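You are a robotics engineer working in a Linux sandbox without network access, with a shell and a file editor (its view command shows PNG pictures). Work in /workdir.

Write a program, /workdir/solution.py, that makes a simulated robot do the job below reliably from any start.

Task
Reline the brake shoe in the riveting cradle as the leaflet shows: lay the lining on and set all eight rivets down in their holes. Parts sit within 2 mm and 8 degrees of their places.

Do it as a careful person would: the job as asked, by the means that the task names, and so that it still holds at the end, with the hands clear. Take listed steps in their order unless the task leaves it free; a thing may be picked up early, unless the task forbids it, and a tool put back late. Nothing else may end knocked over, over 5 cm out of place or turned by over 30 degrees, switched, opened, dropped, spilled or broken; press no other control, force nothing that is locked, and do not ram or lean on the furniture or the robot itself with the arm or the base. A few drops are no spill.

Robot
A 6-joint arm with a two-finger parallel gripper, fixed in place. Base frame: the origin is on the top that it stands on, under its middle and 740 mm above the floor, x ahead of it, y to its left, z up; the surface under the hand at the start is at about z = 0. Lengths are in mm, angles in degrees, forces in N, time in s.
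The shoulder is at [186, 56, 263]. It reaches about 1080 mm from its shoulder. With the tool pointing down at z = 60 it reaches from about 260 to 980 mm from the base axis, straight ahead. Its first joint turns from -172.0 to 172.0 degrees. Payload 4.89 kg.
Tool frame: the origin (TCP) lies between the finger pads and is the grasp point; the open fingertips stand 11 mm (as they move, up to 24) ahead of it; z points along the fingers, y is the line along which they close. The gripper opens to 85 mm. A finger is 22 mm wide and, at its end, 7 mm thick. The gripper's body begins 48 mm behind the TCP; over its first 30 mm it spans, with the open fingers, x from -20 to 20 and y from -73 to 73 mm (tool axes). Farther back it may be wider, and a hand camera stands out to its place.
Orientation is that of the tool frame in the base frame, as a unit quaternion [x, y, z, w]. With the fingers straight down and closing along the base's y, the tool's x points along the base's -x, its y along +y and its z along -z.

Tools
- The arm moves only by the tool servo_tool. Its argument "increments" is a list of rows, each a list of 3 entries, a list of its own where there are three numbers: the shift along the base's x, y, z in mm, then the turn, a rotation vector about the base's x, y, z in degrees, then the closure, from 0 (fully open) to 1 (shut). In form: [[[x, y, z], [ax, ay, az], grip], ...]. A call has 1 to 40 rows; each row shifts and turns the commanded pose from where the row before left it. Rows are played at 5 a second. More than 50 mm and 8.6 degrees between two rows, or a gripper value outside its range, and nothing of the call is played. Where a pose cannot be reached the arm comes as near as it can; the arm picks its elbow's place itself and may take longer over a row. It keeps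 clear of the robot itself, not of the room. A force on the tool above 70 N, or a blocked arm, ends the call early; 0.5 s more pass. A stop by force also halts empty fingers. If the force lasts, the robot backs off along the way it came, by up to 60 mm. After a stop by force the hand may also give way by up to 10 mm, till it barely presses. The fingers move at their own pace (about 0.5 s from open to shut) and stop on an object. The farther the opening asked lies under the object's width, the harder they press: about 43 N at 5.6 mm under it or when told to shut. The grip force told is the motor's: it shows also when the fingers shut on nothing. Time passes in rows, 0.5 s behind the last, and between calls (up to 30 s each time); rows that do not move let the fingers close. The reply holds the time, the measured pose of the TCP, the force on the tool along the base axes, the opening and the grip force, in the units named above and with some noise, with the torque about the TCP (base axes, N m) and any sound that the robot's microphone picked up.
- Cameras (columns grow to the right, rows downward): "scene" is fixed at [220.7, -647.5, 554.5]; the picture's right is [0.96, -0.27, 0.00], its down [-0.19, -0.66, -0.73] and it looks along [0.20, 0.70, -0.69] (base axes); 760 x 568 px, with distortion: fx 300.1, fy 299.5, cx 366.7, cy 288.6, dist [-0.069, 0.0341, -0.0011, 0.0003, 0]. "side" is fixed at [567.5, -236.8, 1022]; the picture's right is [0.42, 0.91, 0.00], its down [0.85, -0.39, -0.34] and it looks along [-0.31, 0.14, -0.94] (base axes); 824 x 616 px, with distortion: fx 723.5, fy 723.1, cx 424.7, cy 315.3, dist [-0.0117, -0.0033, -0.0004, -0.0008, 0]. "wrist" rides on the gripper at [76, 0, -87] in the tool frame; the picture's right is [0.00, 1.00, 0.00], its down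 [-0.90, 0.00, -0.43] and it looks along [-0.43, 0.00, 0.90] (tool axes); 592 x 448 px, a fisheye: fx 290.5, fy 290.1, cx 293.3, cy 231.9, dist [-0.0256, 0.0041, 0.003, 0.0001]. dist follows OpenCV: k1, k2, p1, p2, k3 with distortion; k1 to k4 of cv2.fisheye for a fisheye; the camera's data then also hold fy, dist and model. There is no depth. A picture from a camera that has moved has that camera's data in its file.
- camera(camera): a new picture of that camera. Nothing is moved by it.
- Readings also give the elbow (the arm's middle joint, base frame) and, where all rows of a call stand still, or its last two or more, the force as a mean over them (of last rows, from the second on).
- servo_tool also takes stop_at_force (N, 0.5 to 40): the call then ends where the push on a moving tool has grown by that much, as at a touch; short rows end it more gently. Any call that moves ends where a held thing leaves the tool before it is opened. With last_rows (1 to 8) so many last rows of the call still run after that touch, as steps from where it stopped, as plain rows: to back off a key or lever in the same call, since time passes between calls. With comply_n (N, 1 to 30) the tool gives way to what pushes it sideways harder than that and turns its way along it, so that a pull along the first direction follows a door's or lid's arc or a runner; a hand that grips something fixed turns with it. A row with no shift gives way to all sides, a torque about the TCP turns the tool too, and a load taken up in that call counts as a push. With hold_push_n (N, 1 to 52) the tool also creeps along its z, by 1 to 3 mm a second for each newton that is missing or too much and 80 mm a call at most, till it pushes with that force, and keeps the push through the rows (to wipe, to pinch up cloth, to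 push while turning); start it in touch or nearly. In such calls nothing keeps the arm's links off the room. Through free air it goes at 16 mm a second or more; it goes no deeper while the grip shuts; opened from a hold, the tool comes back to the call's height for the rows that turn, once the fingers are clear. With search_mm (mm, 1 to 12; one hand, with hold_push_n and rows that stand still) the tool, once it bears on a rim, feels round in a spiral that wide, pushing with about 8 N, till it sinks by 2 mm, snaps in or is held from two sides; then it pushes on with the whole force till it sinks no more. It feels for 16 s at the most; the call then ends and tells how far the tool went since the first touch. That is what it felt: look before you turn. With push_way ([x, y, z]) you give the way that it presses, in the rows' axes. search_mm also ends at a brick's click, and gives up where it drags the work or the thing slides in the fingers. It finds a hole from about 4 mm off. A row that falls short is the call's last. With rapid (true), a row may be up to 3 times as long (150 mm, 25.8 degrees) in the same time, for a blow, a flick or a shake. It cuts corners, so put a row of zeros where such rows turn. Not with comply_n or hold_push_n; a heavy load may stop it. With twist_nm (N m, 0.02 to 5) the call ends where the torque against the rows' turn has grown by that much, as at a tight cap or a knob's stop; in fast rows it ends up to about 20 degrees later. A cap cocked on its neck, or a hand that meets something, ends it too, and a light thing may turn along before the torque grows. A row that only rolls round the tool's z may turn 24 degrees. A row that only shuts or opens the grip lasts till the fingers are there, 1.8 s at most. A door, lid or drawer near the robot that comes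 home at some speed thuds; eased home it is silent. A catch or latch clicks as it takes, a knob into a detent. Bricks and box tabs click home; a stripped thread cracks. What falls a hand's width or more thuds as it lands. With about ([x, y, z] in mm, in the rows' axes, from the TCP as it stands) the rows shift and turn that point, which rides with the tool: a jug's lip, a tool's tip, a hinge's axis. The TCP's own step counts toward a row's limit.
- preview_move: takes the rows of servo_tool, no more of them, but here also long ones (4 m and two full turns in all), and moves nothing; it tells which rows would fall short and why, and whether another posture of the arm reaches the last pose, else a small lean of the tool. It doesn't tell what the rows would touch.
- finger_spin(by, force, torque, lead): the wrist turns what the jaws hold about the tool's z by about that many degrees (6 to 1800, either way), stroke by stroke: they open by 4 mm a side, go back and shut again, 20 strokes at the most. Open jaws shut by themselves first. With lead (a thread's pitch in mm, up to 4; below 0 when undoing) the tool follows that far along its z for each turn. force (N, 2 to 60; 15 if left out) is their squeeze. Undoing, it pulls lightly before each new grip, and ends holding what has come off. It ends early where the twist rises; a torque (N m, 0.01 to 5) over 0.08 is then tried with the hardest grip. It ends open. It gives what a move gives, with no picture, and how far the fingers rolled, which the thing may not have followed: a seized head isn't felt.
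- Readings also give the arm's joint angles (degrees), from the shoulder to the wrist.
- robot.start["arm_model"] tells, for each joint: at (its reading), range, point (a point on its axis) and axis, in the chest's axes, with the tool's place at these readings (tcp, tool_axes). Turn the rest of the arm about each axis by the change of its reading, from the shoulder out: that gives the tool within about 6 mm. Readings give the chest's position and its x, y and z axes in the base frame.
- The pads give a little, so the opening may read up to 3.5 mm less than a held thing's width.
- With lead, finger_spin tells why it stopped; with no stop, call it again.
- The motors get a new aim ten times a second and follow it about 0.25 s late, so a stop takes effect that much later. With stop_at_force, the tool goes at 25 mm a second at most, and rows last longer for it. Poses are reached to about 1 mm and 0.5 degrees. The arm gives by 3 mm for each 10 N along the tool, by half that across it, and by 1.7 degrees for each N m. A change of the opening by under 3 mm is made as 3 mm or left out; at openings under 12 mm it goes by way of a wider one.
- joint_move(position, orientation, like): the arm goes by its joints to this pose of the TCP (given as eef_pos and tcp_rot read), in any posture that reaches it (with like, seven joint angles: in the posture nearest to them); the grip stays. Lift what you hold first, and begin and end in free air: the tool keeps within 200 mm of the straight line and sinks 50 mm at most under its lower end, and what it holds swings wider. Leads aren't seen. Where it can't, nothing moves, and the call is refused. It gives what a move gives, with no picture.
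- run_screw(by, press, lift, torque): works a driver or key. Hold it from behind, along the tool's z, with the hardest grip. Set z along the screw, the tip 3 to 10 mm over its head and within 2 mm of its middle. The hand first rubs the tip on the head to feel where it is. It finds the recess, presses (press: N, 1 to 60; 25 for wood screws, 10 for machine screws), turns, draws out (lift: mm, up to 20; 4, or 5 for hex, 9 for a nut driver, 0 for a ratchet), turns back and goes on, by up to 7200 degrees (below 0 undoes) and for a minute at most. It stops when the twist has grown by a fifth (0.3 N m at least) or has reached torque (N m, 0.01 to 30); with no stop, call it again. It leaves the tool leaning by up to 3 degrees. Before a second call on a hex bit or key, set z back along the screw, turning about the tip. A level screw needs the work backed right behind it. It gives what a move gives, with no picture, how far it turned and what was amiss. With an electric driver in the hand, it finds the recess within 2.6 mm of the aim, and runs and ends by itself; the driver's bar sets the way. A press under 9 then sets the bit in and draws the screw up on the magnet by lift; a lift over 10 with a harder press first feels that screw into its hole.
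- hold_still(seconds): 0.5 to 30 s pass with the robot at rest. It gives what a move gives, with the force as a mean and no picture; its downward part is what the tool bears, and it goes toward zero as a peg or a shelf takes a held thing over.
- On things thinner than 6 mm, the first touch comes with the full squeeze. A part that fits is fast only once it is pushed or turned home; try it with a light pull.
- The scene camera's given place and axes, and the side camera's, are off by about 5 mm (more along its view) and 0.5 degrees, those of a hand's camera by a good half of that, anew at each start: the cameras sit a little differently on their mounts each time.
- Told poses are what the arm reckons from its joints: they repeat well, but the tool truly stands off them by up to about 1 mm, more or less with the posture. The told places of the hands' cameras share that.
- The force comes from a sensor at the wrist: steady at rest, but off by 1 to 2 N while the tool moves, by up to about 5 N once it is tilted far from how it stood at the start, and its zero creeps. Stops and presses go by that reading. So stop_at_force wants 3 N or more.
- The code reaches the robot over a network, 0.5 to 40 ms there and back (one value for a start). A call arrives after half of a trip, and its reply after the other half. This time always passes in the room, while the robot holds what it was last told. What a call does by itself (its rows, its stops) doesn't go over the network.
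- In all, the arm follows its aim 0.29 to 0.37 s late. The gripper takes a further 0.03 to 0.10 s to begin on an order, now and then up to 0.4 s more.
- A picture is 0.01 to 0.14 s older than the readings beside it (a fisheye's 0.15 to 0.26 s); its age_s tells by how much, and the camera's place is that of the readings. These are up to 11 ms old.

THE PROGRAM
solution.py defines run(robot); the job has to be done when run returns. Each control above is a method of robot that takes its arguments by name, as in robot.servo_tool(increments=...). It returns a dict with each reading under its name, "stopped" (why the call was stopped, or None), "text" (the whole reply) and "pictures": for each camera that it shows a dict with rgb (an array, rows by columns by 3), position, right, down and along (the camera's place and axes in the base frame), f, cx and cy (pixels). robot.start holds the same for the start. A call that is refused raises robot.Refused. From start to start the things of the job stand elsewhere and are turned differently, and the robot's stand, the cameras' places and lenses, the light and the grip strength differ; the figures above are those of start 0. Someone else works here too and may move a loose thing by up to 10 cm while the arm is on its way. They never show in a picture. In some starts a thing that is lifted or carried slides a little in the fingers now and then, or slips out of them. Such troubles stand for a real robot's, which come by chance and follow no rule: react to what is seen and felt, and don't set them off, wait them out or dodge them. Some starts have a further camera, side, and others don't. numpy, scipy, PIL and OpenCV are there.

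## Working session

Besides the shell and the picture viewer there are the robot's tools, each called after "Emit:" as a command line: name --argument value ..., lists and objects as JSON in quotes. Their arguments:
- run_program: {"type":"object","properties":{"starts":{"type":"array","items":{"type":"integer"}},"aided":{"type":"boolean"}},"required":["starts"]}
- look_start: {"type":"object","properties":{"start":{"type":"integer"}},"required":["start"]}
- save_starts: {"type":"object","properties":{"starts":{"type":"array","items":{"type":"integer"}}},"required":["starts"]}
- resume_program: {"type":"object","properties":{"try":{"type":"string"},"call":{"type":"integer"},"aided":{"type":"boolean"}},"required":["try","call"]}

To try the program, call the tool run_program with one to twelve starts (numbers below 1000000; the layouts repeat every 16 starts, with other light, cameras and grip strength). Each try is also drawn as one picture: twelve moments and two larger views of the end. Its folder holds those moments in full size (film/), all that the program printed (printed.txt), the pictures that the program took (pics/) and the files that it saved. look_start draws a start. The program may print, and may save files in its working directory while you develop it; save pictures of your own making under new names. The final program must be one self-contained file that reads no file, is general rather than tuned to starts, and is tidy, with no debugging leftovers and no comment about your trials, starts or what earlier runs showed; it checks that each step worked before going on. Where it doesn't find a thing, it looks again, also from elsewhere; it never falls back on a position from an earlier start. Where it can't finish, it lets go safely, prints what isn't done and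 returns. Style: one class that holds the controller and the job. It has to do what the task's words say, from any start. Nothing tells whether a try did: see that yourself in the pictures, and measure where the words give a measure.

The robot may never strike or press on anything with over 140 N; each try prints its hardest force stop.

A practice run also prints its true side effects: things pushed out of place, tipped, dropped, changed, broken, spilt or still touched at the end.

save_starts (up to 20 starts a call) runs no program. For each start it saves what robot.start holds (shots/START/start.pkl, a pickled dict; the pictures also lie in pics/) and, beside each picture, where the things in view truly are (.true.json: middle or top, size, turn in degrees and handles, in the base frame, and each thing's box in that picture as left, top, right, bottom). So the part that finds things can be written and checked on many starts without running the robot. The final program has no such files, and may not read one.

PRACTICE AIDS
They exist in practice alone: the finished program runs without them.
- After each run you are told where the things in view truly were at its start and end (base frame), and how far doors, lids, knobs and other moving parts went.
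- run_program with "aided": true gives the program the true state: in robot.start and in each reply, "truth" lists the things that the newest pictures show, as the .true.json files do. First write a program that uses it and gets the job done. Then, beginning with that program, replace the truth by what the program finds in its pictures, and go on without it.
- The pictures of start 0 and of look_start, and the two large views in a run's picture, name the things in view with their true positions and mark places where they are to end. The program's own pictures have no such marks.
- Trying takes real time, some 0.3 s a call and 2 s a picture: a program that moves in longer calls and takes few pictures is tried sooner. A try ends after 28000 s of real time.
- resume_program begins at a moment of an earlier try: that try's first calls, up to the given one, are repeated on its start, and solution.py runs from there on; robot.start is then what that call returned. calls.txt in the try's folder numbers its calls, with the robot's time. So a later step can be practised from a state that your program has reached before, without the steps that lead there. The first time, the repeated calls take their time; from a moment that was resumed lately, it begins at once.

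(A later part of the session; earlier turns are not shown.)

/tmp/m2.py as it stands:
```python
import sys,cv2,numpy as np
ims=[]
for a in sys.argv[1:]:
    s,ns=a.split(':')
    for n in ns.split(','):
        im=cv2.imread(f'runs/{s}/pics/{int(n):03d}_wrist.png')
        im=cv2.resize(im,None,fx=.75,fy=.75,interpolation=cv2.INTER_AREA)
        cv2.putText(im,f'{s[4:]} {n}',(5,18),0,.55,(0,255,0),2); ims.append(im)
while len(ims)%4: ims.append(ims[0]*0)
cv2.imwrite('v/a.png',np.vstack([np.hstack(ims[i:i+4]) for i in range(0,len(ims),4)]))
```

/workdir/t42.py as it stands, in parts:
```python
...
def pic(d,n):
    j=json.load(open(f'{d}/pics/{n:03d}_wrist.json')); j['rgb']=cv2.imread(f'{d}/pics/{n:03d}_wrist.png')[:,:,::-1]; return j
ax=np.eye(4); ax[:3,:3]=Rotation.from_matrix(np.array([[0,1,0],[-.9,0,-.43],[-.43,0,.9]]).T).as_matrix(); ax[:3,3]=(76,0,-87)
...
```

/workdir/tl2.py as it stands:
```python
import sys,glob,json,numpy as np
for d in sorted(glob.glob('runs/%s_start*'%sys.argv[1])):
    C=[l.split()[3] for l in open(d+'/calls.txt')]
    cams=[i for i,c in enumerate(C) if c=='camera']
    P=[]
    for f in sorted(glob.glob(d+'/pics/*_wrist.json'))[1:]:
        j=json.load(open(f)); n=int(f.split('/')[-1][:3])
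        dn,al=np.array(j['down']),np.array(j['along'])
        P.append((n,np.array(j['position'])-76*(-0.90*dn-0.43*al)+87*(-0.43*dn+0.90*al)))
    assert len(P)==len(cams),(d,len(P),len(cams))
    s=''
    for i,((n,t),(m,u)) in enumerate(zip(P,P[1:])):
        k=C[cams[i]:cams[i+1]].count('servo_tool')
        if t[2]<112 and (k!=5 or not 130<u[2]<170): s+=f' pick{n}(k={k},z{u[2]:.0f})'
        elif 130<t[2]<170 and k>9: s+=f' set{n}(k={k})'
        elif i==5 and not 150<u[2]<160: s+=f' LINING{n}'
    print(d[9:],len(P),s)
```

```bash
cd /workdir; sed 's/130<t\[2\]<170 and k>9/130<t[2]<170 and k>4/' tl2.py > tl4.py; python3 tl4.py 069; cat runs/069_start*/printed.txt; cat > endm.py <<'E'
import cv2,glob,numpy as np,sys
ims=[]
for d in sorted(glob.glob(f'/workdir/runs/{sys.argv[1]}_start*')):
    f=sorted(glob.glob(d+'/pics/*_wrist.png'))[-1]
    im=cv2.imread(f); im=cv2.resize(im,None,fx=.75,fy=.75,interpolation=cv2.INTER_AREA)
    cv2.putText(im,d[-3:],(5,18),0,.55,(0,255,0),2); ims.append(im)
cv2.imwrite('/workdir/v/ends.png',np.vstack([np.hstack(ims[i:i+4]) for i in range(0,12,4)]))
E
python3 endm.py 069; for s in 188 190 191 192 194 196 197 198; do echo -n "$s: "; ls runs/069_start$s/pics/*_wrist.png | sed 's/.*\///; s/_wrist.png//' | tr '\n' ' '; echo; done
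```

```text
start188 48  set26(k=6) set36(k=5) pick188(k=6,z121) pick209(k=7,z135) set222(k=5)
start189 42  set25(k=6) set35(k=6)
start190 49  set25(k=6) set35(k=6) set91(k=5)
start191 55  set26(k=6) set36(k=6) set91(k=5) set161(k=5) set196(k=5) pick225(k=1,z120) pick239(k=11,z120)
start192 61  set26(k=6) set36(k=6) set91(k=5) pick135(k=1,z128) pick182(k=5,z80) pick190(k=1,z79) pick193(k=1,z81) pick196(k=5,z128) set230(k=5)
start193 42  set25(k=6) set35(k=6)
start194 46  set26(k=6) set36(k=5) pick117(k=1,z120)
start195 46  set25(k=6) set35(k=5) pick154(k=1,z111) pick157(k=1,z107) set189(k=5)
start196 54  set25(k=6) set35(k=6) pick173(k=5,z123) set208(k=5) set254(k=5)
start197 50  set26(k=6) set36(k=6) set143(k=5) pick190(k=6,z126) pick210(k=6,z137)
start198 51  set26(k=6) set36(k=5) set142(k=5) set194(k=5) pick223(k=6,z130)
start199 42  set25(k=6) set35(k=6)
188: 000 005 008 012 015 019 026 036 044 048 052 059 062 065 069 072 075 081 090 096 099 108 113 117 125 131 134 142 148 151 159 165 168 176 182 188 197 200 203 209 219 222 229 233 236 244 249 252 255 
190: 000 004 008 011 015 019 025 035 046 049 053 060 063 066 070 073 076 082 091 098 102 110 116 120 128 133 137 145 148 151 157 160 168 174 178 186 191 194 198 201 204 212 215 218 223 227 234 240 243 246 
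191: 000 004 008 011 015 019 026 036 046 049 053 060 063 066 070 073 076 082 091 099 103 106 109 113 116 120 128 133 137 145 150 154 161 169 172 180 185 189 196 203 209 217 222 225 228 231 235 239 254 257 260 264 271 276 280 283 
192: 000 005 008 012 015 019 026 036 046 049 053 060 063 066 070 073 076 082 091 098 101 108 112 120 123 126 132 135 138 142 145 148 156 162 165 173 178 182 190 193 196 203 207 210 213 221 224 230 237 240 249 252 260 265 271 278 284 287 294 299 303 306 
194: 000 004 008 011 015 019 026 036 044 048 052 059 062 065 069 072 075 081 090 096 100 108 114 117 121 124 127 131 139 144 148 156 161 167 175 180 184 192 197 201 209 214 217 225 230 234 237 
196: 000 004 008 011 015 019 025 035 046 049 053 060 063 066 070 073 076 082 091 094 100 104 112 118 121 130 135 139 147 152 156 164 169 173 180 183 187 190 193 196 200 208 214 218 225 228 234 237 240 243 247 254 261 264 267 
197: 000 004 008 011 015 019 026 036 046 049 053 060 063 066 070 073 076 082 091 097 100 108 114 118 126 131 135 143 150 153 161 167 170 178 184 190 198 202 205 210 219 224 228 231 234 237 245 250 254 257 260 
198: 000 005 008 012 015 019 026 036 044 048 052 059 062 065 069 072 075 081 090 096 099 108 113 117 125 131 134 142 150 153 156 159 163 166 169 177 183 186 194 201 207 215 220 223 232 235 238 241 249 254 257 261 
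```

View /workdir/v/ends.png

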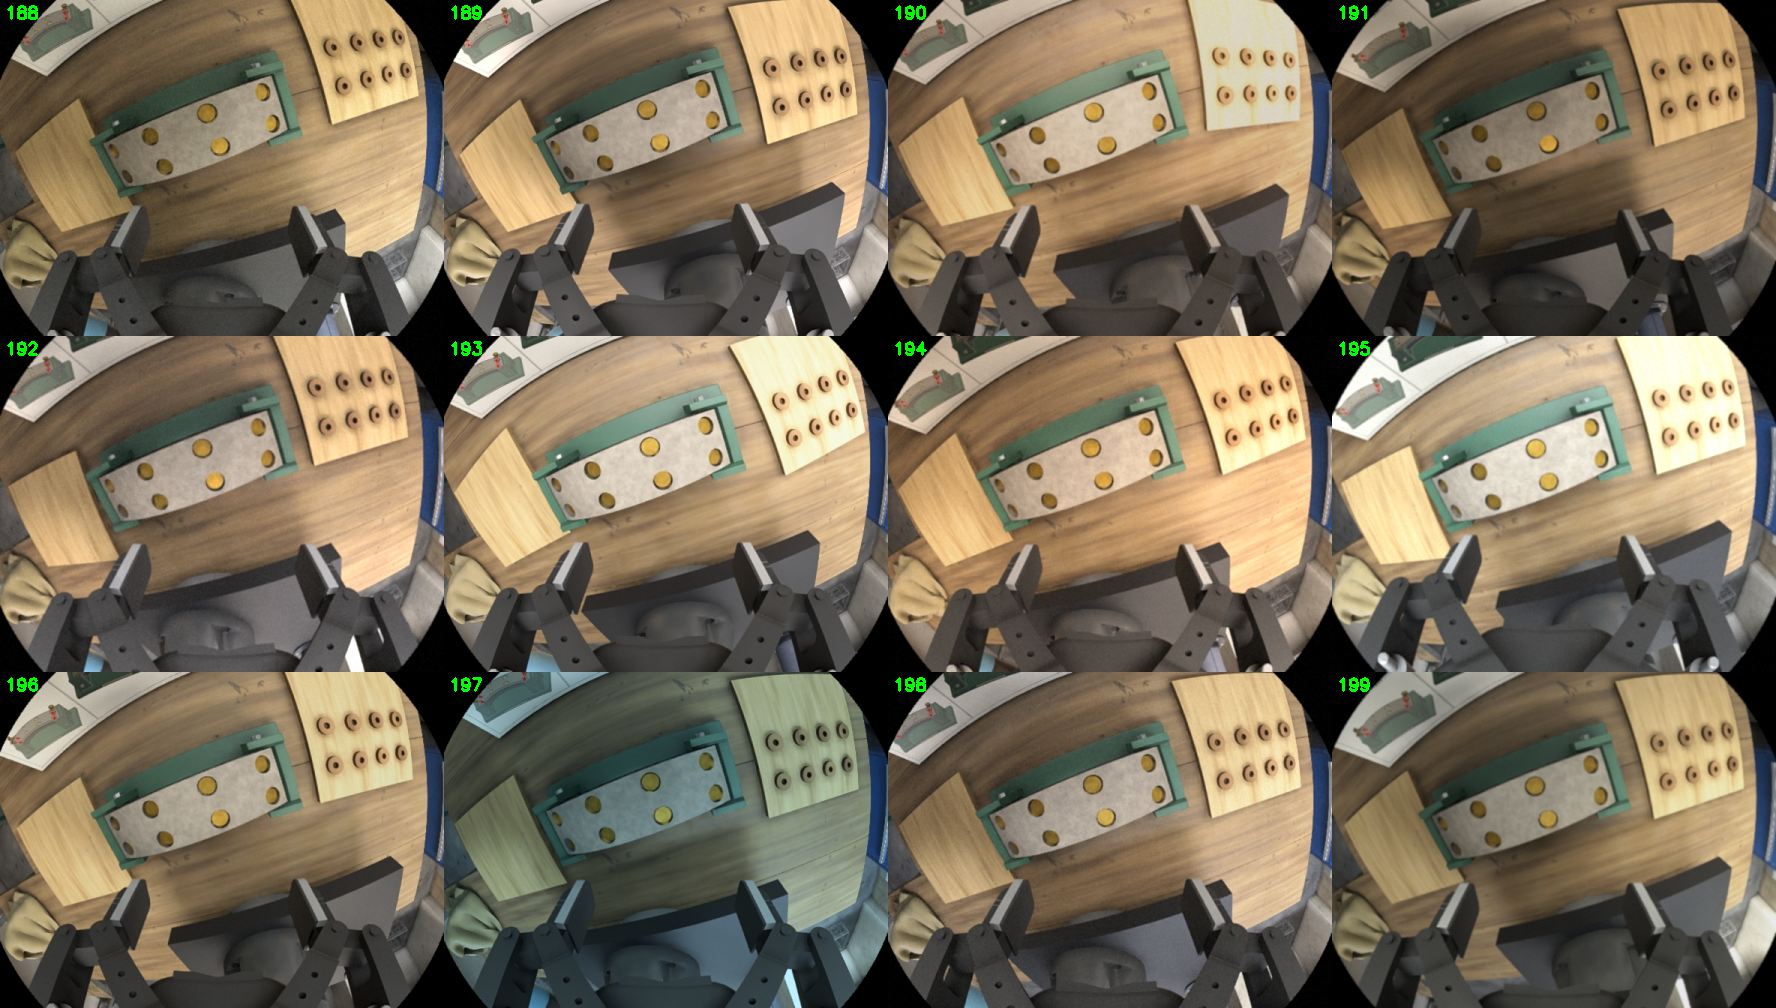

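```bash
cd /workdir && python3 /tmp/m2.py 069_start188:188,197 069_start191:209,217,222,225,239,254 069_start192:112,120,123,126,132,135,173,178 069_start196:91,94,173,180 && cp v/a.png v/c1.png && python3 /tmp/m2.py 069_start190:148,151,157,186,191,194,198,215 069_start194:108,114,117,121 069_start197:190,198 069_start198:142,150,153,156,223,232 && cp v/a.png v/c2.png; python3 /tmp/m2.py 069_start191:91,99,103,106 069_start196:214,218,225,228,234,237,240,243 069_start188:26,36 069_start195:150,154 && cp v/a.png v/c3.png
```

```text
(no output)
```

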